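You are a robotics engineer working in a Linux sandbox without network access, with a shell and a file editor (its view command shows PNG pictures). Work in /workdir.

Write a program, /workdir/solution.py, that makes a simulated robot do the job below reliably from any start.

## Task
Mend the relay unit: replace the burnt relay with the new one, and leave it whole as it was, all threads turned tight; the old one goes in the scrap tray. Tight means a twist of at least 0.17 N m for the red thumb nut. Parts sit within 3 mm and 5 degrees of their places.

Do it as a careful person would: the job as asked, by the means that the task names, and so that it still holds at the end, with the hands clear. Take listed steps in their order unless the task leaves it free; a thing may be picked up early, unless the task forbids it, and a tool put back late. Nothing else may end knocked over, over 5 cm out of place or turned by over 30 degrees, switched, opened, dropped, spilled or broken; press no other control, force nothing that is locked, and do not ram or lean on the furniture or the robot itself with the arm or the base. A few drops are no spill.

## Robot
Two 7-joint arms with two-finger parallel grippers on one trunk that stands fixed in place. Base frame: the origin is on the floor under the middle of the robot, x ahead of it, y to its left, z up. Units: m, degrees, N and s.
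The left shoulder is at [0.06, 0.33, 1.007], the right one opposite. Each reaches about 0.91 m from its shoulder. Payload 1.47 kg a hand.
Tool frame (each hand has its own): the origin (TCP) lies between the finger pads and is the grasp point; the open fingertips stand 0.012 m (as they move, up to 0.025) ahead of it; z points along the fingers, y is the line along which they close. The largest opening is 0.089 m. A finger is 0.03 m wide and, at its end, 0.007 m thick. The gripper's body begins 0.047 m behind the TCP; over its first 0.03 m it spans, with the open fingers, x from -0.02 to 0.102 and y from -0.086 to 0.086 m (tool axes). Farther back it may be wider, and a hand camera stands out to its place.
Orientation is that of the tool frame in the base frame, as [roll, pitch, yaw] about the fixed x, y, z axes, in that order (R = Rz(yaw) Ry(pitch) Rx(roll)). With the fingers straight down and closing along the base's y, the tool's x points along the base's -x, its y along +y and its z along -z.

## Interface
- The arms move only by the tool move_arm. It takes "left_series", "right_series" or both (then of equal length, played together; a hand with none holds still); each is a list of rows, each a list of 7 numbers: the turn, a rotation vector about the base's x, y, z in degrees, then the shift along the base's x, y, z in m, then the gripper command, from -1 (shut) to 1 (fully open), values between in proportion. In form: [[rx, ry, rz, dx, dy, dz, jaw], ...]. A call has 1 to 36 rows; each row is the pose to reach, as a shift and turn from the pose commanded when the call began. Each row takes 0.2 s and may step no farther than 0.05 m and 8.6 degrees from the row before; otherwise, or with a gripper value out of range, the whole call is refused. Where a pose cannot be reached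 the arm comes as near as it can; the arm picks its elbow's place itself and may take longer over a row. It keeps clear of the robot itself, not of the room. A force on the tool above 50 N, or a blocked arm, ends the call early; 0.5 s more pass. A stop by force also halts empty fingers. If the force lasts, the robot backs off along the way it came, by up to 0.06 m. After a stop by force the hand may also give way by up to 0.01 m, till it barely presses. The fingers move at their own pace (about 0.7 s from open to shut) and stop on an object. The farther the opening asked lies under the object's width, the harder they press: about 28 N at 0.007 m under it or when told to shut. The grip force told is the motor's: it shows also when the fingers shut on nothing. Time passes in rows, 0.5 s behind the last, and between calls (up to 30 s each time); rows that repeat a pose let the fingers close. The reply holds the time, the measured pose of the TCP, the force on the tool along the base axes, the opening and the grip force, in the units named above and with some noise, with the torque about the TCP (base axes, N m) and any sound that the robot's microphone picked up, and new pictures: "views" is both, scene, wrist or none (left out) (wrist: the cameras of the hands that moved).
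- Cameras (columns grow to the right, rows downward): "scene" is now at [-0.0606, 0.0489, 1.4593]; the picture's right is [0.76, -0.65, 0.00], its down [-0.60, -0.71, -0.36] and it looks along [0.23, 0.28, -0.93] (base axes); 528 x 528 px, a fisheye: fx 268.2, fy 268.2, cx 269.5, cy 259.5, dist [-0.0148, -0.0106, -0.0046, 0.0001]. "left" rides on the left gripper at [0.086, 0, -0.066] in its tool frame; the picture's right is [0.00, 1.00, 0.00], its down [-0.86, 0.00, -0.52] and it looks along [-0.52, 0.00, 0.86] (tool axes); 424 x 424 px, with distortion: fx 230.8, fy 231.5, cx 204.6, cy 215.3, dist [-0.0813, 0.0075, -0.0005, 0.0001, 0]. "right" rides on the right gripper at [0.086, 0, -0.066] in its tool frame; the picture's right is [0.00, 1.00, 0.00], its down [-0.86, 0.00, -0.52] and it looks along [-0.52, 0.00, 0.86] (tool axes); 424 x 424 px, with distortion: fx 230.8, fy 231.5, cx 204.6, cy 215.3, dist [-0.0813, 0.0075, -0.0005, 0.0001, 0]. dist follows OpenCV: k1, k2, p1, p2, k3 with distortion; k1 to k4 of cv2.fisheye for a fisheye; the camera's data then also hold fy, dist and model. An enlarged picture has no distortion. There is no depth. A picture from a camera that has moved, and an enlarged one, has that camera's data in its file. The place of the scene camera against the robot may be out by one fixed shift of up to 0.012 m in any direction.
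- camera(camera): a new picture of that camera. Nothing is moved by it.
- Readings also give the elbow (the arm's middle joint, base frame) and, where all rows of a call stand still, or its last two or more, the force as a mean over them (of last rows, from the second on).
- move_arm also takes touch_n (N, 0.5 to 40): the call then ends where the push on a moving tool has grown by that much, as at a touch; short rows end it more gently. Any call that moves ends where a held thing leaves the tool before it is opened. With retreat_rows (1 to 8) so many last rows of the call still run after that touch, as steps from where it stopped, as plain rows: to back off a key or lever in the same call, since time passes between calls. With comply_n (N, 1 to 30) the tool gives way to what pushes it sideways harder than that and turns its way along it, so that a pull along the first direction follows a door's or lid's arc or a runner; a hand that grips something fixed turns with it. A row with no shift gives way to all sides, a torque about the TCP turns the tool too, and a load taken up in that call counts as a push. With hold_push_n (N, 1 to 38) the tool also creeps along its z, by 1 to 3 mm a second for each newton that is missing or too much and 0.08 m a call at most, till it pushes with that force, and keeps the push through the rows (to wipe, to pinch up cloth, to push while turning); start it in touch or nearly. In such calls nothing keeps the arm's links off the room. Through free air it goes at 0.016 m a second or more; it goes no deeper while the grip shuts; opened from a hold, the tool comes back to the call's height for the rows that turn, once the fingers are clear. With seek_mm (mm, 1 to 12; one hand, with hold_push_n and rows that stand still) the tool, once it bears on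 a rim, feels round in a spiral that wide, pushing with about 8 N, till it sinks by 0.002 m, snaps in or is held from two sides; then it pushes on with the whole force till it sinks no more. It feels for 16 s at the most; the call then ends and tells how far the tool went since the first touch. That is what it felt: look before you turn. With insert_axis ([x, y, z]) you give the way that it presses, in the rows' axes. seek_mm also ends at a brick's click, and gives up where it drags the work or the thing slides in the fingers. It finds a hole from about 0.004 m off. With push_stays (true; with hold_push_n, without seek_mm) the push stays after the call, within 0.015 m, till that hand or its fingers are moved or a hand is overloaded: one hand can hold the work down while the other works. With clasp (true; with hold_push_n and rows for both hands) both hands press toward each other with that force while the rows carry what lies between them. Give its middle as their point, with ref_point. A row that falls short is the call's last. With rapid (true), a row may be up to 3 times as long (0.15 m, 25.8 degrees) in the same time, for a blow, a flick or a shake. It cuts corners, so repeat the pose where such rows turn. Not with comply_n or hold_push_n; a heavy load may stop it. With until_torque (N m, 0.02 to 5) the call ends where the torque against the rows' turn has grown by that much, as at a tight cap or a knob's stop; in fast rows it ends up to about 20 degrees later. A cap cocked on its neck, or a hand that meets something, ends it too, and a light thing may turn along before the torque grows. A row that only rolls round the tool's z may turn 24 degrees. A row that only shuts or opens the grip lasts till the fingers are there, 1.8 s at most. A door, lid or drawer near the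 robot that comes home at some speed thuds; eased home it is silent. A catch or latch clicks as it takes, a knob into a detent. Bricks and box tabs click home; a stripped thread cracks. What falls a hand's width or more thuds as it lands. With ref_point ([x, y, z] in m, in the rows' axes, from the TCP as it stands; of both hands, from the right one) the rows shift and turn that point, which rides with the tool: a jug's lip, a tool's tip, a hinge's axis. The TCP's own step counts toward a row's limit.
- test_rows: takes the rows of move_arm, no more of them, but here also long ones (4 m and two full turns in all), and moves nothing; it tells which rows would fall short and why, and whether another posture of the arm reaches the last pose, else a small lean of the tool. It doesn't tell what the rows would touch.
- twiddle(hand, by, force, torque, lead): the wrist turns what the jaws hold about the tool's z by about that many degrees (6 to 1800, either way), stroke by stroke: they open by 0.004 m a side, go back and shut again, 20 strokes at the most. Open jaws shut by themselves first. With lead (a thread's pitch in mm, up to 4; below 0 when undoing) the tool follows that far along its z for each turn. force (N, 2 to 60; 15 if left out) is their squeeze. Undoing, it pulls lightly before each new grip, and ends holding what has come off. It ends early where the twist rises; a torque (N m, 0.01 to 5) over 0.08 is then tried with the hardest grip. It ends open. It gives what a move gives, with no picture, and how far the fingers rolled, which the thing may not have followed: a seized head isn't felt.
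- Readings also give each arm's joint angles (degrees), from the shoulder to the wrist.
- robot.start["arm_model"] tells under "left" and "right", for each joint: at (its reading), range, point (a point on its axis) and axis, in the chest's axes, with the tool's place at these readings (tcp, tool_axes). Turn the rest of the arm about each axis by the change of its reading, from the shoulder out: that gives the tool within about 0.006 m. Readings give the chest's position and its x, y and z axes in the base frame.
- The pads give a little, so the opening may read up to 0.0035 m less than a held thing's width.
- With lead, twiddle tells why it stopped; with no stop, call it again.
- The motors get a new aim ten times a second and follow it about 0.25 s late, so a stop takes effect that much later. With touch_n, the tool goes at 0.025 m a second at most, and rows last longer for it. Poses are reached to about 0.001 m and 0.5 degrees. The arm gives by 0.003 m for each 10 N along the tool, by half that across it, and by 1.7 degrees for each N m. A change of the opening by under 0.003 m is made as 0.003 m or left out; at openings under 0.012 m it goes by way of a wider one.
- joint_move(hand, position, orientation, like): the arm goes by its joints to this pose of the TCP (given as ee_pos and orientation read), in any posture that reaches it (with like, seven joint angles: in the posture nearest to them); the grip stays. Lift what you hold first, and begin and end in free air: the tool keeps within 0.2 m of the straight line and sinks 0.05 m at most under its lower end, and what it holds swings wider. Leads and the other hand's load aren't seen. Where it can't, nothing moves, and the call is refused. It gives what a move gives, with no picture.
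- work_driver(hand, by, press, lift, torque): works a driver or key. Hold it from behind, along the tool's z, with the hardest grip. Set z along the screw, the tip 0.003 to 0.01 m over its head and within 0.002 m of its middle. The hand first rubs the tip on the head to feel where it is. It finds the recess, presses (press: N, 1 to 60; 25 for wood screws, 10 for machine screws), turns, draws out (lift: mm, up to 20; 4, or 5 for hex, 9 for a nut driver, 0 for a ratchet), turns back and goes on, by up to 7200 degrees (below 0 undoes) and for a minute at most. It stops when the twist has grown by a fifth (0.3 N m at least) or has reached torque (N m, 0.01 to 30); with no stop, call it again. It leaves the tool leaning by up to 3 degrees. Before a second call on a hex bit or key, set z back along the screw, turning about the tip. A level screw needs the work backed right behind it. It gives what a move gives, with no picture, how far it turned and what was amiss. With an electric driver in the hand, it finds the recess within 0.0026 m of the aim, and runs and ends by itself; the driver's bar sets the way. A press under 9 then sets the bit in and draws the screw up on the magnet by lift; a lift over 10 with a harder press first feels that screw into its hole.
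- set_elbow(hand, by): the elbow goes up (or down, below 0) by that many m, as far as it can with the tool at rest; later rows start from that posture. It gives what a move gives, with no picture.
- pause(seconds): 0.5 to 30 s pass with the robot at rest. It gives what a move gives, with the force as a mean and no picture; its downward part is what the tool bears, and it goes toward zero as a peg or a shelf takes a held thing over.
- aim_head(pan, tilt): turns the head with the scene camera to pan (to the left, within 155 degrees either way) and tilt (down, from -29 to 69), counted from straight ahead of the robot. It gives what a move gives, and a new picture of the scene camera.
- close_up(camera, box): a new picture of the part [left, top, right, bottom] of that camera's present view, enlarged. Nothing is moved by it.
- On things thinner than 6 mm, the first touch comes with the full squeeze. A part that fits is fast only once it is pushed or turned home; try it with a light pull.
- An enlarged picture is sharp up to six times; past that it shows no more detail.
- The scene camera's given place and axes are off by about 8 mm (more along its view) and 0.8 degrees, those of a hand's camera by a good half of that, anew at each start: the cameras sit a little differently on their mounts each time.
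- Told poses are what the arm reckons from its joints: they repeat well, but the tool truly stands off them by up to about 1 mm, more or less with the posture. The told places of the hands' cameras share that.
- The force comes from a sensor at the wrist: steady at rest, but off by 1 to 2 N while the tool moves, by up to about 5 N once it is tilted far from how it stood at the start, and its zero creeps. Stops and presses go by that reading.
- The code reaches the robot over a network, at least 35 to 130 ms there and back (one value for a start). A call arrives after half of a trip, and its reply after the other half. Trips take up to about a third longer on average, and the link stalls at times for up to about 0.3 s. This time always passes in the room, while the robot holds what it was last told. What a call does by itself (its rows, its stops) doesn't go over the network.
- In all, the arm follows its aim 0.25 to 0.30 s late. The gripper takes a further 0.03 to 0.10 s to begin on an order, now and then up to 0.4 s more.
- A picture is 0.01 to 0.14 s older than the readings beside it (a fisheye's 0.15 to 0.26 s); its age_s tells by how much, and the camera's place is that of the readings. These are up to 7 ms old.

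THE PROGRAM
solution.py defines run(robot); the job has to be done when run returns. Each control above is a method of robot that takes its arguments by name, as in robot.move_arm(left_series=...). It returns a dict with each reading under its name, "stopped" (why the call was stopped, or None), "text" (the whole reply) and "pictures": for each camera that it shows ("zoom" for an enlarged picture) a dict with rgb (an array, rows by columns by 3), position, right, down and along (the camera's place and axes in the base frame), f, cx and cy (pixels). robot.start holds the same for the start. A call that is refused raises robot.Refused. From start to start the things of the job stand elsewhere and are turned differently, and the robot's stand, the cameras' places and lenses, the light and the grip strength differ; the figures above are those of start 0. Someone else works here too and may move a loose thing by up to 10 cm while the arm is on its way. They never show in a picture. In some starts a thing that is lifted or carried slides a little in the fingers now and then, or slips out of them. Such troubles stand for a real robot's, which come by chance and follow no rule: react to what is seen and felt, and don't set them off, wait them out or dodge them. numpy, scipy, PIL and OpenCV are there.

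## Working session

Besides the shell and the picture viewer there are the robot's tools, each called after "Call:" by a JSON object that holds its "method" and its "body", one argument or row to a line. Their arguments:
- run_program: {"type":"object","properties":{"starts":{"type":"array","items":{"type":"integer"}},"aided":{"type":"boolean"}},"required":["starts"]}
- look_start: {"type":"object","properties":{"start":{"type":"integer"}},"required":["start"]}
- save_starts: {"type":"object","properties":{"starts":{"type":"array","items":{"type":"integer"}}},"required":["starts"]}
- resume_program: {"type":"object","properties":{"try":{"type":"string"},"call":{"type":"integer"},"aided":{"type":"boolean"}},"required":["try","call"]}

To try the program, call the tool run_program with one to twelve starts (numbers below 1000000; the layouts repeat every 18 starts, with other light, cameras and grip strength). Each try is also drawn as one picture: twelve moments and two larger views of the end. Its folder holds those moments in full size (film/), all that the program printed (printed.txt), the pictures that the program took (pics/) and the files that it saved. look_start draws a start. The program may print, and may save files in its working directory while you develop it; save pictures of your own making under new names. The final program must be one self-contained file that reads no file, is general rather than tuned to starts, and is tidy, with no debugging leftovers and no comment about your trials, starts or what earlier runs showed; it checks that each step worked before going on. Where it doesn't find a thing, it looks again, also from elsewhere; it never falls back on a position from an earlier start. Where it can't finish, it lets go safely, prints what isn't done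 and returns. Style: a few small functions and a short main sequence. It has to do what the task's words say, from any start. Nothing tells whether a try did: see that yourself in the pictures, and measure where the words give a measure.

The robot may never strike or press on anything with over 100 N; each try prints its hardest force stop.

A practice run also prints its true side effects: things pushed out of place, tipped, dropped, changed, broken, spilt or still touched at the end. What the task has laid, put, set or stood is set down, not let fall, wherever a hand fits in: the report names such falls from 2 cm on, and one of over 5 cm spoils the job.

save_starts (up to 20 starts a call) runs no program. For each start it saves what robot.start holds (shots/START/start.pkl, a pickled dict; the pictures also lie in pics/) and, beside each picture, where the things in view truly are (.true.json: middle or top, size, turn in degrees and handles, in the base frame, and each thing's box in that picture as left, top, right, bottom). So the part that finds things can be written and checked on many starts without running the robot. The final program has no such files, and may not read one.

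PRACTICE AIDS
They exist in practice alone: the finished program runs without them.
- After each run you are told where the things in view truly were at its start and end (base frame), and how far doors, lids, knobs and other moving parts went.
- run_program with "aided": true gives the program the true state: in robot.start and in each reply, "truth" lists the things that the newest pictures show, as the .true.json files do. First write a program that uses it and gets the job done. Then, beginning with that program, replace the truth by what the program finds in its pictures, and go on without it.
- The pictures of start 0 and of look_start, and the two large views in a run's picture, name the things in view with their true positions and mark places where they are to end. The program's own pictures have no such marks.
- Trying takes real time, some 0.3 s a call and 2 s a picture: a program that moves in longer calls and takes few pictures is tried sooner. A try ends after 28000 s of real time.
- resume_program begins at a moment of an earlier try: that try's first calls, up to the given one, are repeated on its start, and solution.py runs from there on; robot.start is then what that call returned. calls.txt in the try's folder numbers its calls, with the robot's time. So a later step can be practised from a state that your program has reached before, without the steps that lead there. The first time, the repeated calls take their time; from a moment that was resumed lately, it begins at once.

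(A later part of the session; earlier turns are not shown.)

```bash
cd /workdir && cat dev/src/b_arm.py && cat dev/wrap.py dev/build.sh dev/lg.sh
```

```text
# ---------------------------------------------------------------- moving

class Arm:
    """One arm with its hand and camera. self.load is the kind it holds, self.held its pose in the hand."""

    DOWN = Rotation.from_euler('y', 180, degrees=True)

    def __init__(self, robot, side):
        self.robot, self.side = robot, side
        self.sign = 1 if side == 'left' else -1
        self.shoulder = np.array([0.06, 0.33 * self.sign, 1.007])
        self.opening, self.load, self.held = WIDEST, None, None
        self.mount, self.bench_tint = np.zeros(6), 0.6
        self.note(robot.start)
        self.first_pose, self.first_view = self.pose, View(robot.start['pictures'][side], self.mount)

    def note(self, reply):
        """Take in a reply's readings; returns why the call stopped, or ''."""
        self.pos = np.array(reply[self.side + '_ee_pos'])
        self.pose = Pose(self.pos, Rotation.from_euler('xyz', reply[self.side + '_orientation'], degrees=True) * self.DOWN)
        self.attitude = self.pose.rot.as_euler('ZYX', degrees=True)
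        wound = heading(self.pos - self.shoulder) + self.sign * (reply[self.side + '_joint angles'][6] + 180)
        self.attitude[0] += 360 * round((wound - self.attitude[0]) / 360)
        self.gap = reply[self.side + '_finger_gap']
        if self.load and self.gap < self.load.width - 0.008:
            name, self.load = self.load.name, None
            raise Trouble(f'the {name} slipped out of the fingers')
        return reply['stopped'] or ''

    def call(self, control, **arguments):
        return self.note(getattr(self.robot, control)(hand=self.side, **arguments))

    def play(self, poses, **options):
        jaw = 2 * min(self.opening / WIDEST, 1) - 1
        rows = [[*(pose.rot * self.pose.rot.inv()).as_rotvec(degrees=True), *(pose.pos - self.pos), jaw] for pose in poses]
        return self.note(self.robot.move_arm(**{self.side + '_series': np.array(rows).tolist()}, **options))

    def follow(self, route, step=0.03, **options):
        """Go through waypoints (x, y, z, yaw, tilt, roll) in rows no longer than step."""
        route = np.vstack([np.append(self.pos, self.attitude), route])
        legs = np.diff(route, axis=0)
        costs = np.maximum(np.linalg.norm(legs[:, :3], axis=1) / step, np.abs(legs[:, 3:]).sum(axis=1) / 7.5)
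        marks = np.append(0, np.cumsum(costs + 1e-6))
        stops = np.linspace(0, marks[-1], int(np.ceil(marks[-1])) + 1)[1:]
        rows = np.transpose([np.interp(stops, marks, column) for column in route.T])
        most = 22 if np.ptp(route[:, 3]) > 160 else 36
        for part in np.array_split(rows, -(-len(rows) // most)):
            stopped = self.play([Pose(row[:3], turn(*row[3:])) for row in part], **options)
            if stopped and not options:
                raise Trouble(f'the {self.side} arm was stopped: {stopped}')
            if stopped:
                return stopped
        return ''

    def go(self, pos, attitude=None, **options):
        return self.follow([np.append(pos, self.attitude if attitude is None else attitude)], **options)

    def settle(self, pos, attitude):
        for _ in range(3):
            self.go(pos, attitude, step=0.01)
            if np.linalg.norm(self.pos - pos) < 0.0003:
                break

    def feel(self, z, force=2.5, step=0.001):
        """Go straight up or down to that height; true if something stopped the hand before."""
        return bool(self.go(at_height(self.pos, z), step=step, touch_n=force))

    def jaws(self, opening):
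        self.opening, self.load = opening, None
        self.play([self.pose])

    def grip(self, kind, pose):
        self.jaws(0)
        if not -0.005 < self.gap - kind.width < 0.012:
            raise Trouble(f'the fingers missed the {kind.name}')
        self.load, self.held = kind, Pose(local(pose.pos, self.pose) * [1, 0, 1], self.pose.rot.inv() * pose.rot)

    def release(self):
        self.jaws(self.gap + 0.014)
        self.go(self.pos + 0.035 * Z)

    def look(self, point=None, size=0.04):
        """An undistorted picture: the whole view, or the part within size of a point."""
        first = self.first_view
        frame = np.array(first.picture['rgb'].shape[1::-1])
        middle, half = frame / 2, frame.min() / 2
        if point is not None:
            point = placed(local(point, self.pose), self.first_pose)
            off = first.project(point) - first.centre
            off *= 1 + first.picture['dist'][0] * min(off @ off / first.focal ** 2, 2)
            half = np.clip(size * first.scale(point), 36, half)
            middle = np.clip(first.centre + off, half, frame - half)
        corners = np.append(middle - half, middle + half).astype(int).tolist()
        picture = self.robot.close_up(camera=self.side, box=corners)['pictures']['zoom']
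        return View(picture, self.mount, colour_masks(picture['rgb'], self.bench_tint))

    def overreach(self, pos, attitude):
        """By how much a pose lies beyond the arm's easy reach."""
        wrist = pos + 0.247 * turn(*attitude).apply(Z) - self.shoulder
        return np.hypot(np.hypot(*wrist[:2]) - 0.076, wrist[2]) - 0.635

    def within_reach(self, pos, attitude):
        inward = (self.shoulder - pos) * [1, 1, 0]
        while self.overreach(pos, attitude) > -0.01:
            pos = pos + 0.01 * inward
        return pos

    def wound(self, pos, yaw):
        """The yaw within the wrist's one turn, and how far it is from the wrist's stop."""
        stop = heading(pos - self.shoulder)
        angle = self.sign * (yaw - stop) % 360
        return stop + self.sign * angle, min(angle, 360 - angle)

    def shape(self, opening):
        """Points on the underside of the hand, the wrist and the load, from the TCP."""
        slabs = [box(0.032, opening + 0.016, -0.0255, -0.0255), box(0.032, opening + 0.03, -0.008, -0.008),
                 box(0.04, opening + 0.08, 0.02, 0.02), box(0.122, 0.04, 0.047, 0.047) - 0.041 * X,
                 box(0.07, 0.1, 0.07, 0.07), box(0.11, 0.11, 0.11, 0.11) + 0.01 * X, box(0.1, 0.1, 0.2, 0.2)]
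        points = [filled(slab) for slab in slabs]
        if self.load:
            points.append(placed(filled(self.load.body, 0.01), self.held))
        return np.vstack(points)


# ---- development wrapper
import sys as _sys, pickle as _pickle, time as _time
_run = run
class _Proxy:
    def __init__(s, robot):
        s._r = robot; s.start = robot.start; s.Refused = robot.Refused; s._f = open('log.txt', 'w'); s._n = 0; s._t = 0
    def note(s, *a):
        s._f.write('      # ' + ' '.join(str(x) for x in a) + '\n'); s._f.flush()
    def __getattr__(s, name):
        def call(**kw):
            f = _sys._getframe(1); chain = []
            while f and f.f_code.co_name != 'run':
                if f.f_code.co_name not in ('play', 'follow', 'call', 'attempt', '<listcomp>'): chain.append(f.f_code.co_name)
                f = f.f_back
            s._n += 1
            side = 'right' if 'right_series' in kw or kw.get('hand') == 'right' or kw.get('camera') == 'right' else 'left'
            opt = {k: (len(v) if k.endswith('series') else v) for k, v in kw.items() if k not in ('hand', 'camera', 'like', 'box')}
            try:
                r = getattr(s._r, name)(**kw)
            except Exception as e:
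                s.note('REFUSED', name, opt, e); raise
            s._t = r.get('t', s._t)
            line = f"{s._n} t{s._t} {'<'.join(chain)} {name} {opt}"
            if side + '_ee_pos' in r and name != 'close_up':
                e = (Rotation.from_euler('xyz', r[side + '_orientation'], degrees=True) * Arm.DOWN).as_euler('ZYX', degrees=True).round(1).tolist()
                line += f" {r[side+'_ee_pos']} {e} gap {r[side+'_finger_gap']} F{r[side+'_contact_force']} Tz {r[side+'_wrist_torque'][2]}"
                extra = [l for l in r['text'].split('\n') if not l.startswith(('left_', 'right_', 'chest', 'head', 't: ')) and 'joints allow' not in l and 'stops so far' not in l]
                if extra: line += ' || ' + ' | '.join(extra)
            for cam, p in r.get('pictures', {}).items():
                from PIL import Image
                tag = f"{s._n:04d}_{chain[1] if len(chain) > 1 else 'x'}"
                Image.fromarray(p['rgb']).save(tag + '.jpg', quality=92)
                _pickle.dump(dict(pic=p, truth=r.get('truth'), arms={a.side: dict(pos=a.pos, rot=a.pose.rot.as_matrix(), mount=a.mount, tint=a.bench_tint, gap=a.gap) for a in _arms}), open(tag + '.pkl', 'wb'))
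                if r.get('truth'):
                    line += ' TRUTH ' + '; '.join(f"{t['name']} {t.get('centre')} {t.get('yaw')} {t.get('tilt', '')}" for t in r['truth'] if any(k in t['name'] for k in ('nut', 'relay', 'scrap tray')) and 'leaflet' not in t['name'] and 'centre' in t)
            s._f.write(line + '\n'); s._f.flush()
            return r
        return call
_arms = []
def _fmt(x):
    if isinstance(x, Pose): return f"P({np.round(x.pos, 4).tolist()},{np.round(x.rot.as_euler('ZYX', degrees=True)).tolist()})"
    if isinstance(x, Grasp): return f"G({x.arm.side},{np.round(x.offset * 1e3, 1).tolist()},{np.round(x.attitude).tolist()},{x.opening:.3f})"
    if isinstance(x, np.ndarray): return str(np.round(x, 4).tolist())
    if isinstance(x, (tuple, list)): return '(' + ','.join(_fmt(y) for y in x) + ')'
    if isinstance(x, (float, np.floating)): return f'{x:.4f}'
    if isinstance(x, Kind): return x.name
    return str(x)[:60]
def run(robot):
    import warnings; warnings.simplefilter('ignore')
    p = _Proxy(robot); g = globals()
    init = Arm.__init__
    def new_init(self, *a): init(self, *a); _arms.append(self)
    Arm.__init__ = new_init
    def traced(name):
        fn = g[name]
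        def w(*a, **k):
            r = fn(*a, **k)
            if name != 'fit' or _sys._getframe(1).f_code.co_name != 'resting_pose':
                p.note(name, next((x.name for x in a if isinstance(x, Kind)), ''), '->', _fmt(r))
            return r
        w.__code__ = w.__code__.replace(co_name='play'); g[name] = w
    for name in _TRACED:
        if name in g: traced(name)
    def logged_print(*a):
        p.note('PRINT', *a); _sys.stdout.write(f't{p._t} ' + ' '.join(str(x) for x in a) + '\n')
    g['print'] = logged_print
    robot.aim_head(pan=12, tilt=50)
    t0 = _time.process_time()
    _run(p)
    logged_print('calls', p._n, 'cpu', round(_time.process_time() - t0))
_TRACED = ['fit', 'resting_pose', 'plan_grasp', 'solve_mount', 'cover_top', 'nut_rise', 'seat', 'bring', 'find']
#!/bin/bash
cd /workdir
if [ "$1" = final ]; then cat dev/src/*.py > solution.py; else cat dev/src/*.py dev/wrap.py > solution.py; fi
python3 -m py_compile solution.py && python3 -m pyflakes solution.py 2>/dev/null | grep -v "_sys\|_pickle" ; wc -l solution.py
#!/bin/bash
# lg.sh dir t0 t1 [width]
awk -v a=$2 -v b=$3 '{ if ($2 ~ /^t[0-9]/) t=substr($2,2)+0; if (t>=a && t<=b) print }' /workdir/runs/$1/log.txt | sed -e "s/ TRUTH.*//" -e "s/ move_arm//" -e "s/'left_series': /L/; s/'right_series': /R/; s/; the commanded pose is now the measured one//; s/ close_up {}//; s/ (left hand)//; s/<make_ready.* {/ {/; s/'//g" | cut -c1-${4:-230}
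```

```bash
cd /workdir && cat dev/src/c_site.py
```

```text
class Site:
    """Both arms, the unit's pose, and maps of the bench round it as it was last seen."""

    CELL = 0.0025
    CARD_SLOPE = 2.6

    def __init__(self, left, right, studs):
        self.left, self.right = left, right
        self.corner = at_height(np.mean(studs, axis=0) - [0.35, 0.45, 0], 0)
        self.untouched = {COVER, BURNT}
        self.socket = None
        self.measure(studs)

    def measure(self, studs):
        """Set the unit's pose from the middles of its two tight nuts, the left one first."""
        self.studs = studs
        self.unit = Pose(np.mean(studs, axis=0) - NUT_LEVEL * Z, turn(heading(studs[0] - studs[1]) - 90))
        self.level, self.yaw = self.unit.pos[2], yaw_of(self.unit)

    def at(self, x, y, z=0):
        return placed([x, y, z], self.unit)

    def cells(self, points):
        return (points - self.corner)[..., 1::-1] / self.CELL

    def unit_boxes(self):
        posts = [box(0.025, 0.025, 0, 0.081) + side * STUD_SPACING / 2 * Y for side in (1, -1)]
        boxes = [box(0.024, 0.205, 0, 0.006), box(0.058, 0.17, 0, 0.022), box(0.052, 0.156, 0, 0.067)] + posts
        return [placed(corners, self.unit) for corners in boxes]

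    def remap(self, view):
        """Map the free bench, the loose things, the leaning card and the wall from a high view."""
        self.view = view
        grid = at_height(self.corner, self.level) + self.CELL * np.moveaxis(np.indices((260, 380, 1)), 0, -1)[:, :, 0]
        teal = view.read('teal', grid) > 0.5
        wide = np.argwhere(opened(teal[1:-1, 1:-1], 10)) + 1
        self.bench = np.zeros(teal.shape)
        paint(self.bench, wide[:, ::-1], 1)
        self.room = ndimage.distance_transform_edt(~opened(~teal, 2)) * self.CELL
        tray = view.read('yellow', grid) > 0.5
        self.loose = np.select([self.room > 0, view.read('red', grid) > 0.3, ndimage.binary_erosion(tray, iterations=5), tray],
                               [0, 0.015, 0.004, 0.023], 0.04)
        self.loose = ndimage.grey_opening(self.loose, 3)
        self.forget(np.vstack(self.unit_boxes()))
        patches, _ = ndimage.label(opened((view.read('pale', grid) > 0.5) * self.loose * self.bench > 0, 3))
        card = (patches > 0) & (np.bincount(patches.ravel())[patches] * self.CELL ** 2 > 0.004)
        self.tall = self.CARD_SLOPE * self.CELL * np.cumsum(np.maximum.accumulate(card), axis=0).clip(0, 42)
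        self.bench[self.tall > 0.02] = 0
        self.tall[:, wide[:, 1].max():] = 1

    def forget(self, corners):
        """Take a thing off the map of loose things."""
        grown = (corners[:, None] + cylinder(0.009, 0, 0)).reshape(-1, 3)
        paint(self.loose, self.cells(self.view.onto(self.view.project(grown), self.level)), 0)

    def open_bench(self, view):
        """The pixels of a picture that look at the bench beside the unit."""
        pixels = np.moveaxis(np.indices(view.masks['teal'].shape)[::-1], 0, -1)
        mask = sample(self.bench, self.cells(view.onto(pixels, self.level)))
        for corners in self.unit_boxes()[2:]:
            paint(mask, view.project(corners), 0)
        return mask

    def heights(self, margin):
        heights = np.maximum(self.loose, self.tall)
        for corners in self.unit_boxes():
            paint(heights, self.cells(corners), corners[:, 2].max() - self.level)
        return self.level + ndimage.grey_dilation(heights, 2 * round(margin / self.CELL) + 1)

    def lowest(self, heights, shape, pos, attitude):
        """The lowest height of the TCP over this place at which the shape clears everything."""
        points = turn(*attitude).apply(shape)
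        return np.max(sample(heights, self.cells(points + pos)) - points[:, 2])

    def travel(self, arm, pos, attitude, margin=0.01):
        """Go to a pose, or as low over it as is clear, rising on the way over what is there."""
        start, end = np.append(arm.pos, arm.attitude), np.append(pos, attitude)
        route = np.linspace(start, end, 2 + int(max(apart(start, end) / 0.008, np.abs(end - start)[3:].max() / 5)))
        heights, shape = self.heights(margin), arm.shape(max(arm.gap, arm.opening))
        need = np.maximum(route[:, 2], [self.lowest(heights, shape, w[:3], w[3:]) + margin for w in route])
        route[:, 2] = np.minimum(np.maximum.accumulate(need), np.maximum.accumulate(need[::-1])[::-1])
        if route[:, 2].max() > self.level + 0.42:
            raise Trouble('the way is blocked')
        arm.follow(route, step=0.018 if arm.load else 0.035)

    def free_spot(self, arm, wish, attitude, height, radius, length=0):
        """The clear place nearest to the wish where the arm can leave a thing, long along its hand's x."""
        heights, shape = self.heights(0.01), arm.shape(0.05)
        along = turn(attitude[0]).apply(np.outer([-0.5, -0.25, 0, 0.25, 0.5], length * X))
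        spots = filled(box(0.4, 0.6, 0, 0), 0.01) + self.at(-0.1, 0, height)
        spots = spots[sample(self.room, self.cells(spots[:, None] + along)).min(axis=1) > radius]
        for spot in sorted(spots, key=lambda spot: apart(spot, wish)):
            if (self.lowest(heights, shape, spot, attitude) < spot[2] + 0.005
                    and self.left.overreach(spot, (0, 0, 0)) < -0.01 and arm.overreach(spot, attitude) < 0):
                return spot
        raise Trouble('there is no free place on the bench')


# ---------------------------------------------------------------- finding

def rest(arm):
    """Lift the hand away from the work, with the elbow up and the wrist in the middle of its turn."""
    if arm.pos[2] < BENCH + 0.3:
        arm.go(at_height(arm.pos, arm.pos[2] + 0.06))
    arm.go([0.42, 0.27 * arm.sign, BENCH + 0.34], (arm.attitude[0], 0, 0))


def unwind(arm):
    pos = [0.42, 0.15 * arm.sign, BENCH + 0.35]
    arm.go(pos, (arm.attitude[0], 0, 0))
    arm.call('joint_move', position=pos, orientation=[180, 0, -90 * arm.sign], like=[27, -15, 0, 115, 0, 78, -63])


def find_nuts(arm):
    """The two nuts on the unit, the left one first; those printed on the card have no bench round them."""
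    arm.jaws(0)
    for x, y in ((0.47, 0.18), (0.55, 0.05), (0.4, 0.25)):
        arm.go([x, y, BENCH + 0.35], (0, 0, 0))
        view = arm.look()
        arm.bench_tint = np.median(tint_of(view.picture['rgb'])[view.masks['teal'] > 0])
        ring = cylinder(0.03, 0, 0)
        reds = [p for p in blobs(NUT, view, BENCH + NUT_LEVEL) if view.read('teal', p + ring).mean() > 0.15]
        for pair in itertools.combinations(reds, 2):
            if abs(apart(*pair) - STUD_SPACING) < 0.012 and view.read('pale', np.mean(pair, axis=0) + ring).mean() < 0.5:
                return sorted(pair, key=lambda p: -p[1]), view
    raise Trouble('the unit is not to be seen')


def sight_nut(arm, stud):
    view = arm.look(stud, 0.03)
    found = [p for p in blobs(NUT, view, stud[2]) if apart(p, stud) < 0.025]
    if not found:
        raise Trouble('a nut on the unit is not to be seen')
    return view.picture, fit(NUT, view, Pose(found[0], turn(0)), [X, Y, (found[0] - view.eye) / 0.1])[0].pos


def solve_mount(sightings, studs):
    """The camera's mounting error and the nuts' places that agree with all sightings (picture, place, stud)."""
    def errors(guess):
        nuts = np.column_stack([guess[6:].reshape(2, 2), [studs[0][2]] * 2])
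        result = [*guess[:3] / 0.007, *guess[3:6] / 0.005, (apart(*nuts) - STUD_SPACING) / 0.0005]
        for picture, place, index in sightings:
            told, true = View(picture, np.zeros(6)), View(picture, guess[:6])
            result += [*(true.project(nuts[index]) - told.project(place)) / told.focal / 0.0015,
                       np.log(true.scale(nuts[index]) / told.scale(place)) / (0.08 * np.linalg.norm(place - told.eye))]
        return result

    best = optimize.least_squares(errors, np.r_[np.zeros(6), studs[0][:2], studs[1][:2]], x_scale=0.01, loss='soft_l1').x
    return best[:6], [np.append(place, studs[0][2]) for place in best[6:].reshape(2, 2)]


def cover_top(site):
    """Touch the middle of the unit with shut fingers; how far over the seated cover's top that was."""
    arm, top = site.left, site.at(0, 0, COVER_LEVEL + 0.0235 + FINGERTIP)
    arm.opening = 0
    site.travel(arm, top + 0.03 * Z, (site.yaw + WORK_YAW, 0, 0))
    arm.feel(top[2] + 0.012, step=0.003) or arm.feel(top[2] - 0.012, 2)
    rise = arm.pos[2] - top[2]
    arm.go(arm.pos + 0.02 * Z)
    return rise


def find_unit(left, right):
    """Find the unit, and measure it and the left camera's mount by looking from several sides and by touch."""
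    left.mount = np.zeros(6)
    studs, view = find_nuts(left)
    site = Site(left, right, studs)
    site.remap(view)
    sightings = [(*sight_nut(left, studs[index]), index) for index in (0, 1)]
    left.opening = 0.07
    for index, yaw in ((1, 0), (1, 130), (0, 130), (0, 65), (0, 0)):
        site.travel(left, studs[index] + 0.05 * Z, (yaw, 0, 0))
        sightings.append((*sight_nut(left, studs[index]), index))
    rise = cover_top(site)
    if abs(rise) > 0.011:
        raise Trouble('the top of the unit was not felt')
    left.mount, studs = solve_mount(sightings, [stud + rise * Z for stud in studs])
    site.measure(studs)
    return site


def lookouts(site):
    """Views of the bench from above, first from where it is mapped anew, then from elsewhere."""
    arm = site.left
    for number, (x, y, yaw) in enumerate(((-0.12, 0.05, 0), (-0.12, 0.05, 0), (0, -0.08, 60), (0.02, 0.15, 110))):
        arm.opening = 0
        site.travel(arm, arm.within_reach(site.at(x, y, 0.35 if yaw == 0 else 0.28), (yaw, 0, 0)), (yaw, 0, 0))
        view = arm.look()
        if yaw == 0:
            site.remap(view)
        yield view


def inspect(site, kind, point):
    """The pose of a thing on the bench near the point from close by, or None if it isn't there."""
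    arm, results = site.left, []
    arm.opening = 0.07
    for yaw in (80, 10):
        site.travel(arm, arm.within_reach(at_height(point, site.level + 0.16), (yaw, 0, 0)), (yaw, 0, 0))
        view = arm.look(point, 0.035 + np.abs(kind.body).max())
        near = [p for p in blobs(kind, view, point[2], site.open_bench(view)) if apart(p, point) < 0.04]
        if near:
            in_tray = kind is not TRAY and view.read('yellow', near[0] + cylinder(0.028, 0, 0)).mean() > 0.5
            results.append(resting_pose(kind, view, near[0], site.level + 0.004 * in_tray))
            if results[-1][1] > 0.62:
                break
    pose, score = max(results, key=lambda result: result[1], default=(None, 0))
    return pose if score > 0.35 else None


def find(site, kind):
    """The pose of a loose thing of that kind on the bench, or None."""
    for view in lookouts(site):
        for point in blobs(kind, view, site.level + np.ptp(kind.body[:, 2]) / 2, site.open_bench(view))[:2]:
            pose = inspect(site, kind, point)
            if pose:
                return pose
    return None


# ---------------------------------------------------------------- picking and placing

def plan_grasp(site, kind, pose, arms, tilt=0, exact=False):
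    """The clearest way to take a thing, or None. An exact grasp is centred and doesn't lean."""
    heights, plans = site.heights(0.0025), []
    yaws = range(0, 360, 30) if kind is NUT and upright(pose) else (0, 180)
    for arm, spare in itertools.product(arms, (0.018, 0.008)):
        shape = arm.shape(kind.width + spare)
        for yaw, shift, lean in itertools.product(yaws, *([[0], [0]] if exact else [(0, -0.007, 0.007), (0, 10, 20)])):
            yaw, from_stop = arm.wound(pose.pos, yaw_of(pose) + yaw)
            outward = np.radians(heading(pose.pos - arm.shoulder) - yaw)
            attitude = (yaw, tilt - lean * np.cos(outward), lean * np.sin(outward))
            pos = pose.pos + turn(*attitude).apply([shift, 0, kind.grip])
            if from_stop < 12 or arm.overreach(pos + 0.02 * Z, attitude) > 0 or tilt and abs(yaw - TIP_YAW) > 50:
                continue
            rise = max(0, site.lowest(heights, shape, pos, attitude) + 0.0015 - pos[2])
            if not exact or rise < (0.004 if tilt else 0.002):
                cost = rise / 0.002 + lean / 5 + abs(shift) / 0.004 + (spare < 0.01) + (arm is site.right)
                offset = pos + min(rise, 0.2 * kind.width) * Z - pose.pos
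                plans.append((cost + abs(arm.sign * yaw - WORK_YAW) / 200, Grasp(arm, offset, attitude, kind.width + spare)))
    return min(plans, key=lambda plan: plan[0], default=(0, None))[1]


def pick(site, kind, pose, grasp):
    """Come over the thing, see that it's still there, take it and lift it a little."""
    arm = grasp.arm
    arm.opening = grasp.opening
    site.travel(arm, pose.pos + grasp.offset + 0.055 * Z, grasp.attitude)
    seen, score = fit(kind, arm.look(pose.pos, 0.02 + np.abs(kind.body).max()), pose, [X, Y], [Z], (0.006, 0.003, 0.001))
    if score < 0.2 or apart(seen.pos, pose.pos) > 0.012:
        raise Trouble(f'the {kind.name} is no longer where it was')
    if arm is site.left and kind is not COVER and score > 0.5:
        pose = Pose(seen.pos, pose.rot)
    goal = pose.pos + grasp.offset
    arm.go(at_height(goal, max(goal[2] + 0.035, arm.pos[2] - 0.02)), grasp.attitude)
    if arm.go(goal, grasp.attitude, step=0.004, touch_n=4) and arm.pos[2] > goal[2] + 0.004:
        raise Trouble(f'the fingers met something over the {kind.name}')
    arm.grip(kind, pose)
    if arm.feel(arm.pos[2] + 0.008, 8, 0.004):
        raise Trouble(f'the {kind.name} is stuck')


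def put(site, arm, place, attitude):
    """Carry the load over a place, lower it till it bears, and let go."""
    bottom = turn(*attitude).apply(placed(arm.load.body, arm.held))[:, 2].min()
    goal = at_height(place - turn(*attitude).apply(arm.held.pos), site.level - bottom)
    site.travel(arm, goal, attitude)
    arm.feel(goal[2] + 0.009, 4, 0.004) or arm.feel(goal[2] - 0.012)
    arm.release()


def make_ready(site, kind):
    """Bring a loose thing upright to where the left hand can take it exactly; returns its pose and that grasp."""
    for _ in range(5):
        pose = find(site, kind)
        if pose is None:
            raise Trouble(f'the {kind.name} is not to be seen')
        site.forget(placed(kind.body, pose))
        grasp = plan_grasp(site, kind, pose, [site.left], 0 if upright(pose) else TIP_TILTS[0], exact=True)
        if grasp and upright(pose):
            return pose, grasp
        if grasp and kind is not COVER and turn(grasp.attitude[0]).apply(X) @ pose.rot.apply(Z) < 0.5:
            attitude = (TIP_YAW, TIP_TILTS[1], 0)
        else:
            grasp = plan_grasp(site, kind, pose, [site.left, site.right])
            if grasp is None:
                raise Trouble(f'the {kind.name} is out of reach')
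            yaw = grasp.attitude[0] - yaw_of(pose) + (WORK_YAW if upright(pose) else TIP_YAW + 180)
            attitude = (grasp.arm.wound(site.at(-0.15, -0.08), yaw)[0], grasp.attitude[1], 0)
        spot = site.free_spot(grasp.arm, site.at(-0.15, -0.08), attitude, 0.032, 0.06, 0.11 * (kind is COVER))
        if grasp.arm is site.right:
            rest(site.left)
            unwind(site.right)
        pick(site, kind, pose, grasp)
        put(site, grasp.arm, spot, attitude)
        if grasp.arm is site.right:
            rest(site.right)
    raise Trouble(f'the {kind.name} will not stand up')


def look_in_hand(arm):
    """Measure where the load sits along the fingers, since it may have slid."""
    kind, axes = arm.load, arm.pose.rot.as_matrix().T
    pose = Pose(placed(arm.held.pos, arm.pose), arm.pose.rot * arm.held.rot)
    if kind is COVER:
        view = arm.look(pose.pos - 0.05 * axes[0] + 0.02 * Z, 0.045)
        pose = Pose(pose.pos, arm.pose.rot)
        pose, _ = fit(COVER, view, pose, [axes[2]])
        tries = [fit(HOLE, view, Pose(pose.pos + shift * axes[0], pose.rot), axes[:2], (), (0.002, 0.001))
                 for shift in (-0.008, -0.004, 0, 0.004, 0.008)]
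        pose, score = max(tries, key=lambda result: result[1])
    else:
        pose, score = fit(kind, arm.look(pose.pos, 0.032), pose, axes)
    if score > 0.2:
        arm.held = Pose(local(pose.pos, arm.pose) * [1, 0, 1], arm.held.rot)


def bring(site, kind, seat, yaw):
    """Fetch a loose thing and hold it exactly over its seat; returns the TCP's place when it's seated."""
    arm = site.left
    pose, grasp = make_ready(site, kind)
    if kind is NEW:
        yaw += grasp.attitude[0] - yaw_of(pose)
    attitude = (arm.wound(seat, yaw)[0], 0, 0)
    pick(site, kind, pose, grasp)
    site.travel(arm, site.at(-0.06, local(seat, site.unit)[1], 0.11 + kind.grip), attitude)
    look_in_hand(arm)
    site.travel(arm, seat - turn(*attitude).apply(arm.held.pos), attitude)
    if kind is NUT:
        look_in_hand(arm)
    goal = seat - turn(*attitude).apply(arm.held.pos)
    arm.settle(at_height(goal, arm.pos[2]), attitude)
    return goal


def seat(arm, goal, travel, force):
    """Lower the load onto its seat, feeling round for it if it stops short; true if it's home."""
    if not arm.feel(goal[2] + travel, 3, 0.004):
        arm.settle(at_height(goal, arm.pos[2]), (arm.attitude[0], 0, 0))
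        arm.feel(goal[2] - 0.004)
    if arm.pos[2] > goal[2] + 0.003:
        arm.play([arm.pose] * 5, hold_push_n=force, seek_mm=4)
    return arm.pos[2] < goal[2] + 0.003
```

```bash
cd /workdir && cat dev/src/d_job.py; cat dev/tl.py; ls dev runs
```

```text
# ---------------------------------------------------------------- the steps

def take_from_unit(site, kind, pose, rise):
    """Grip a fitted part across the unit and draw it straight up."""
    arm, attitude = site.left, (site.yaw + WORK_YAW, 0, 0)
    goal = pose.pos + kind.grip * Z
    arm.opening = kind.width + 0.018
    site.travel(arm, goal, attitude)
    arm.settle(at_height(goal, arm.pos[2]), attitude)
    if arm.feel(goal[2], 4, 0.004) and arm.pos[2] > goal[2] + 0.004:
        raise Trouble(f'the fingers met something over the {kind.name}')
    arm.grip(kind, pose)
    site.untouched.discard(kind)
    if arm.feel(goal[2] + rise, 8 if kind is COVER else 30, 0.004):
        raise Trouble(f'the {kind.name} is stuck')


def nut_rise(site, stud):
    """How far the nut on a stud stands over its seat, or None if there's none."""
    arm = site.left
    arm.opening = 0.038
    site.travel(arm, stud + 0.05 * Z, (NUT_YAW, 0, 0))
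    pose, score = fit(NUT, arm.look(stud, 0.03), Pose(stud + 0.003 * Z, turn(0)), [Z])
    return pose.pos[2] - stud[2] if score > 0.5 else None


def twiddle(site, stud, rise, **arguments):
    arm, goal = site.left, stud + (NUT.grip + max(rise, 0)) * Z
    if arm.go(goal, (NUT_YAW, 0, 0), step=0.004, touch_n=4):
        raise Trouble('the fingers met the nut')
    arm.settle(goal, (NUT_YAW, 0, 0))
    return arm.call('twiddle', force=30, **arguments)


def take_nut_off(site, index):
    arm, stud = site.left, site.studs[index]
    next(lookouts(site))
    spot = site.free_spot(arm, site.at(-0.06, 0.13 * (1 - 2 * index)), (NUT_YAW, 0, 0), 0.03, 0.035)
    for _ in range(6):
        rise = nut_rise(site, stud)
        if rise is None:
            return
        if 'come off' in twiddle(site, stud, rise, by=-1080, lead=-PITCH_MM):
            arm.grip(NUT, Pose(arm.pos - NUT.grip * Z, turn(0)))
            if not arm.feel(stud[2] + 0.017 + NUT.grip, 5, 0.002):
                return put(site, arm, spot, (NUT_YAW, 0, 0))
            arm.release()
    raise Trouble('the nut does not come off')


def take_cover_off(site):
    arm, attitude = site.left, (site.yaw + WORK_YAW, 0, 0)
    rise = 0
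    if COVER in site.untouched:
        next(lookouts(site))
    elif find(site, COVER):
        return
    else:
        rise = cover_top(site)
    spot = site.free_spot(arm, site.at(-0.09, 0), attitude, 0.048, 0.045, 0.12)
    take_from_unit(site, COVER, Pose(site.at(0, 0, COVER_LEVEL + max(rise, 0)), turn(*attitude)), 0.066 - max(rise, 0))
    put(site, arm, spot, attitude)


def view_sockets(site):
    arm = site.left
    arm.opening = 0.07
    site.travel(arm, site.at(0, 0.03, 0.15), (site.yaw + WORK_YAW, 0, 0))
    return arm.look(site.at(0, 0, 0.06), 0.075)


def find_burnt_socket(site):
    """Which relay is burnt; its neighbours show which way round the new one goes in."""
    view, top = view_sockets(site), filled(box(0.02, 0.02, 0.0125, 0.0125), 0.002)
    relays = [Pose(site.at(0, k * SOCKET_SPACING, RELAY_LEVEL), site.unit.rot) for k in (-1, 0, 1)]
    relays.sort(key=lambda pose: np.median(view.read('bright', placed(top, pose))))
    if any(view.read('orange', placed(top, pose)).mean() < 0.5 for pose in relays[1:]):
        raise Trouble('the relays are not to be seen')
    site.socket = Pose(relays[0].pos, keyed(view, relays[2]).rot)


def scrap_old_relay(site):
    arm = site.left
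    tray = find(site, TRAY)
    if tray is None:
        raise Trouble('the tray is not to be seen')
    pose = None if BURNT in site.untouched else find(site, BURNT)
    if pose and np.all(np.abs(local(pose.pos, tray))[:2] < [0.042, 0.032]):
        return
    if pose:
        site.forget(placed(BURNT.body, pose))
        grasp = plan_grasp(site, BURNT, pose, [arm])
        if grasp is None:
            raise Trouble('the burnt relay is out of reach')
        pick(site, BURNT, pose, grasp)
    else:
        take_from_unit(site, BURNT, site.socket, 0.02)
    attitude = (WORK_YAW, arm.attitude[1], 0)
    site.travel(arm, arm.within_reach(tray.pos + [0, 0.03, 0.11], attitude), attitude)
    tray, score = fit(TRAY, arm.look(tray.pos, 0.1), tray, [X, Y], [Z], (0.01, 0.004, 0.002))
    if score < 0.3:
        raise Trouble('the tray is no longer where it was')
    put(site, arm, tray.pos, attitude)


def plug_in_new_relay(site):
    arm = site.left
    goal = bring(site, NEW, site.socket.pos, yaw_of(site.socket))
    if not seat(arm, goal, 0.017, 22):
        raise Trouble('the new relay does not go in')
    if not arm.feel(arm.pos[2] + 0.01, 9, 0.0006):
        raise Trouble('the new relay is not fast')
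    arm.feel(goal[2] - 0.008, 20)
    arm.release()


def put_cover_on(site):
    arm = site.left
    goal = bring(site, COVER, site.at(0, 0, COVER_LEVEL), site.yaw + WORK_YAW)
    if not seat(arm, goal, 0.016, 8):
        raise Trouble('the cover does not go down')
    arm.release()
    if abs(cover_top(site)) > 0.002:
        raise Trouble('the cover is not seated')


def put_nut_on(site, index):
    arm, stud = site.left, site.studs[index]
    for _ in range(8):
        rise = nut_rise(site, stud)
        if rise is None:
            goal = bring(site, NUT, stud + THREAD_LENGTH * Z, NUT_YAW + 45)
            if not seat(arm, goal, 0.011, 8):
                raise Trouble('the nut does not go onto its stud')
            arm.go(arm.pos, (NUT_YAW - 60, 0, 0), hold_push_n=4)
            arm.release()
        elif 'torque' in twiddle(site, stud, rise, by=1080, lead=PITCH_MM, torque=TIGHT):
            if abs(nut_rise(site, stud) or 0) < 0.0012:
                return
    raise Trouble('the nut does not get tight')


def let_go(site):
    """Set down what a hand still holds, and get both hands clear."""
    for arm in (site.left, site.right):
        if arm.load and not arm.feel(arm.pos[2] + 0.02, 8, 0.004):
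            attitude = (arm.attitude[0], arm.attitude[1], 0)
            put(site, arm, site.free_spot(arm, site.at(-0.12, 0), attitude, 0.04, 0.04, 0.12 * (arm.load is COVER)), attitude)
        elif arm.pos[2] < site.level + 0.15:
            arm.release()
    rest(site.right)


def attempt(site, step, *arguments):
    for _ in range(5):
        try:
            step(site, *arguments)
            return True
        except (Trouble, site.left.robot.Refused) as trouble:
            print(f'{trouble}; looking again')
        try:
            let_go(site)
        except (Trouble, site.left.robot.Refused) as trouble:
            print(trouble)
    return False


STEPS = [('stand the new relay up', make_ready, NEW),
         ('take the left nut off', take_nut_off, 0),
         ('take the right nut off', take_nut_off, 1),
         ('take the cover off', take_cover_off),
         ('find the burnt relay', find_burnt_socket),
         ('put the burnt relay in the scrap tray', scrap_old_relay),
         ('plug the new relay in', plug_in_new_relay),
         ('put the cover on', put_cover_on),
         ('tighten the left nut', put_nut_on, 0),
         ('tighten the right nut', put_nut_on, 1)]


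def run(robot):
    left, right = Arm(robot, 'left'), Arm(robot, 'right')
    rest(right)
    unwind(left)
    site = find_unit(left, right)
    for number, (_, *step) in enumerate(STEPS):
        if not attempt(site, *step):
            print('Not done:', '; '.join(name for name, *_ in STEPS[number:]))
            break
    else:
        print('The relay unit is mended.')
    rest(left)
import sys,glob,pickle,time,importlib.util
import numpy as np, cv2
from PIL import Image
np.set_printoptions(suppress=True,precision=4,linewidth=200)
src=''.join(open(f).read() for f in sorted(glob.glob('/workdir/dev/src/*.py')))
exec(compile(src,'src','exec'),globals())
def load(f): return pickle.load(open(f,'rb'))
def btint(d):
    rgb=load(glob.glob(d+'/*survey.pkl')[0])['pic']['rgb'].astype(float); t=tint_of(rgb); return np.median(t[(t<0.75)&(rgb[...,1]>50)])
def draw(view,items,size=300,colour=None):
    im=view.picture['rgb'].copy()
    if colour: im=(im*0.6+view.masks[colour][...,None]*100).astype(np.uint8)
    for pts,c in items:
        h=cv2.convexHull((view.project(pts)*16).astype(np.int32)); cv2.polylines(im,[h],True,c,1,cv2.LINE_AA,4)
    return cv2.resize(im,(size,size),interpolation=cv2.INTER_AREA)
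def sheet(ims,cols,name='dev/m.png'):
    while len(ims)%cols: ims.append(np.zeros_like(ims[0]))
    Image.fromarray(np.vstack([np.hstack(ims[i:i+cols]) for i in range(0,len(ims),cols)])).save('/workdir/'+name)
dev:
build.sh
exp3.py
exp4.py
exp5.py
geo.py
kin.py
lg.sh
lib.py
lib2.py
m.png
m2.png
m3.png
m_left0.png
m_left1.png
m_right0.png
m_right1.png
m_scene0.png
m_scene1.png
mont.py
mounts.pkl
pr.sh
src
t_cal.py
t_col.py
t_elbow.py
t_hand.py
t_ik.py
t_rel.py
t_site.py
t_start.py
t_tint.py
t_x.py
tl.py
wrap.py

runs:
002_start0
003_start0
004_start0
005_start0
006_start0
006_start14
006_start15
006_start2
007_start1
007_start10
007_start11
007_start13
007_start17
007_start3
007_start4
007_start5
007_start6
007_start7
007_start8
007_start9
008_start11
008_start15
008_start3
008_start5
008_start8
008_start9
```

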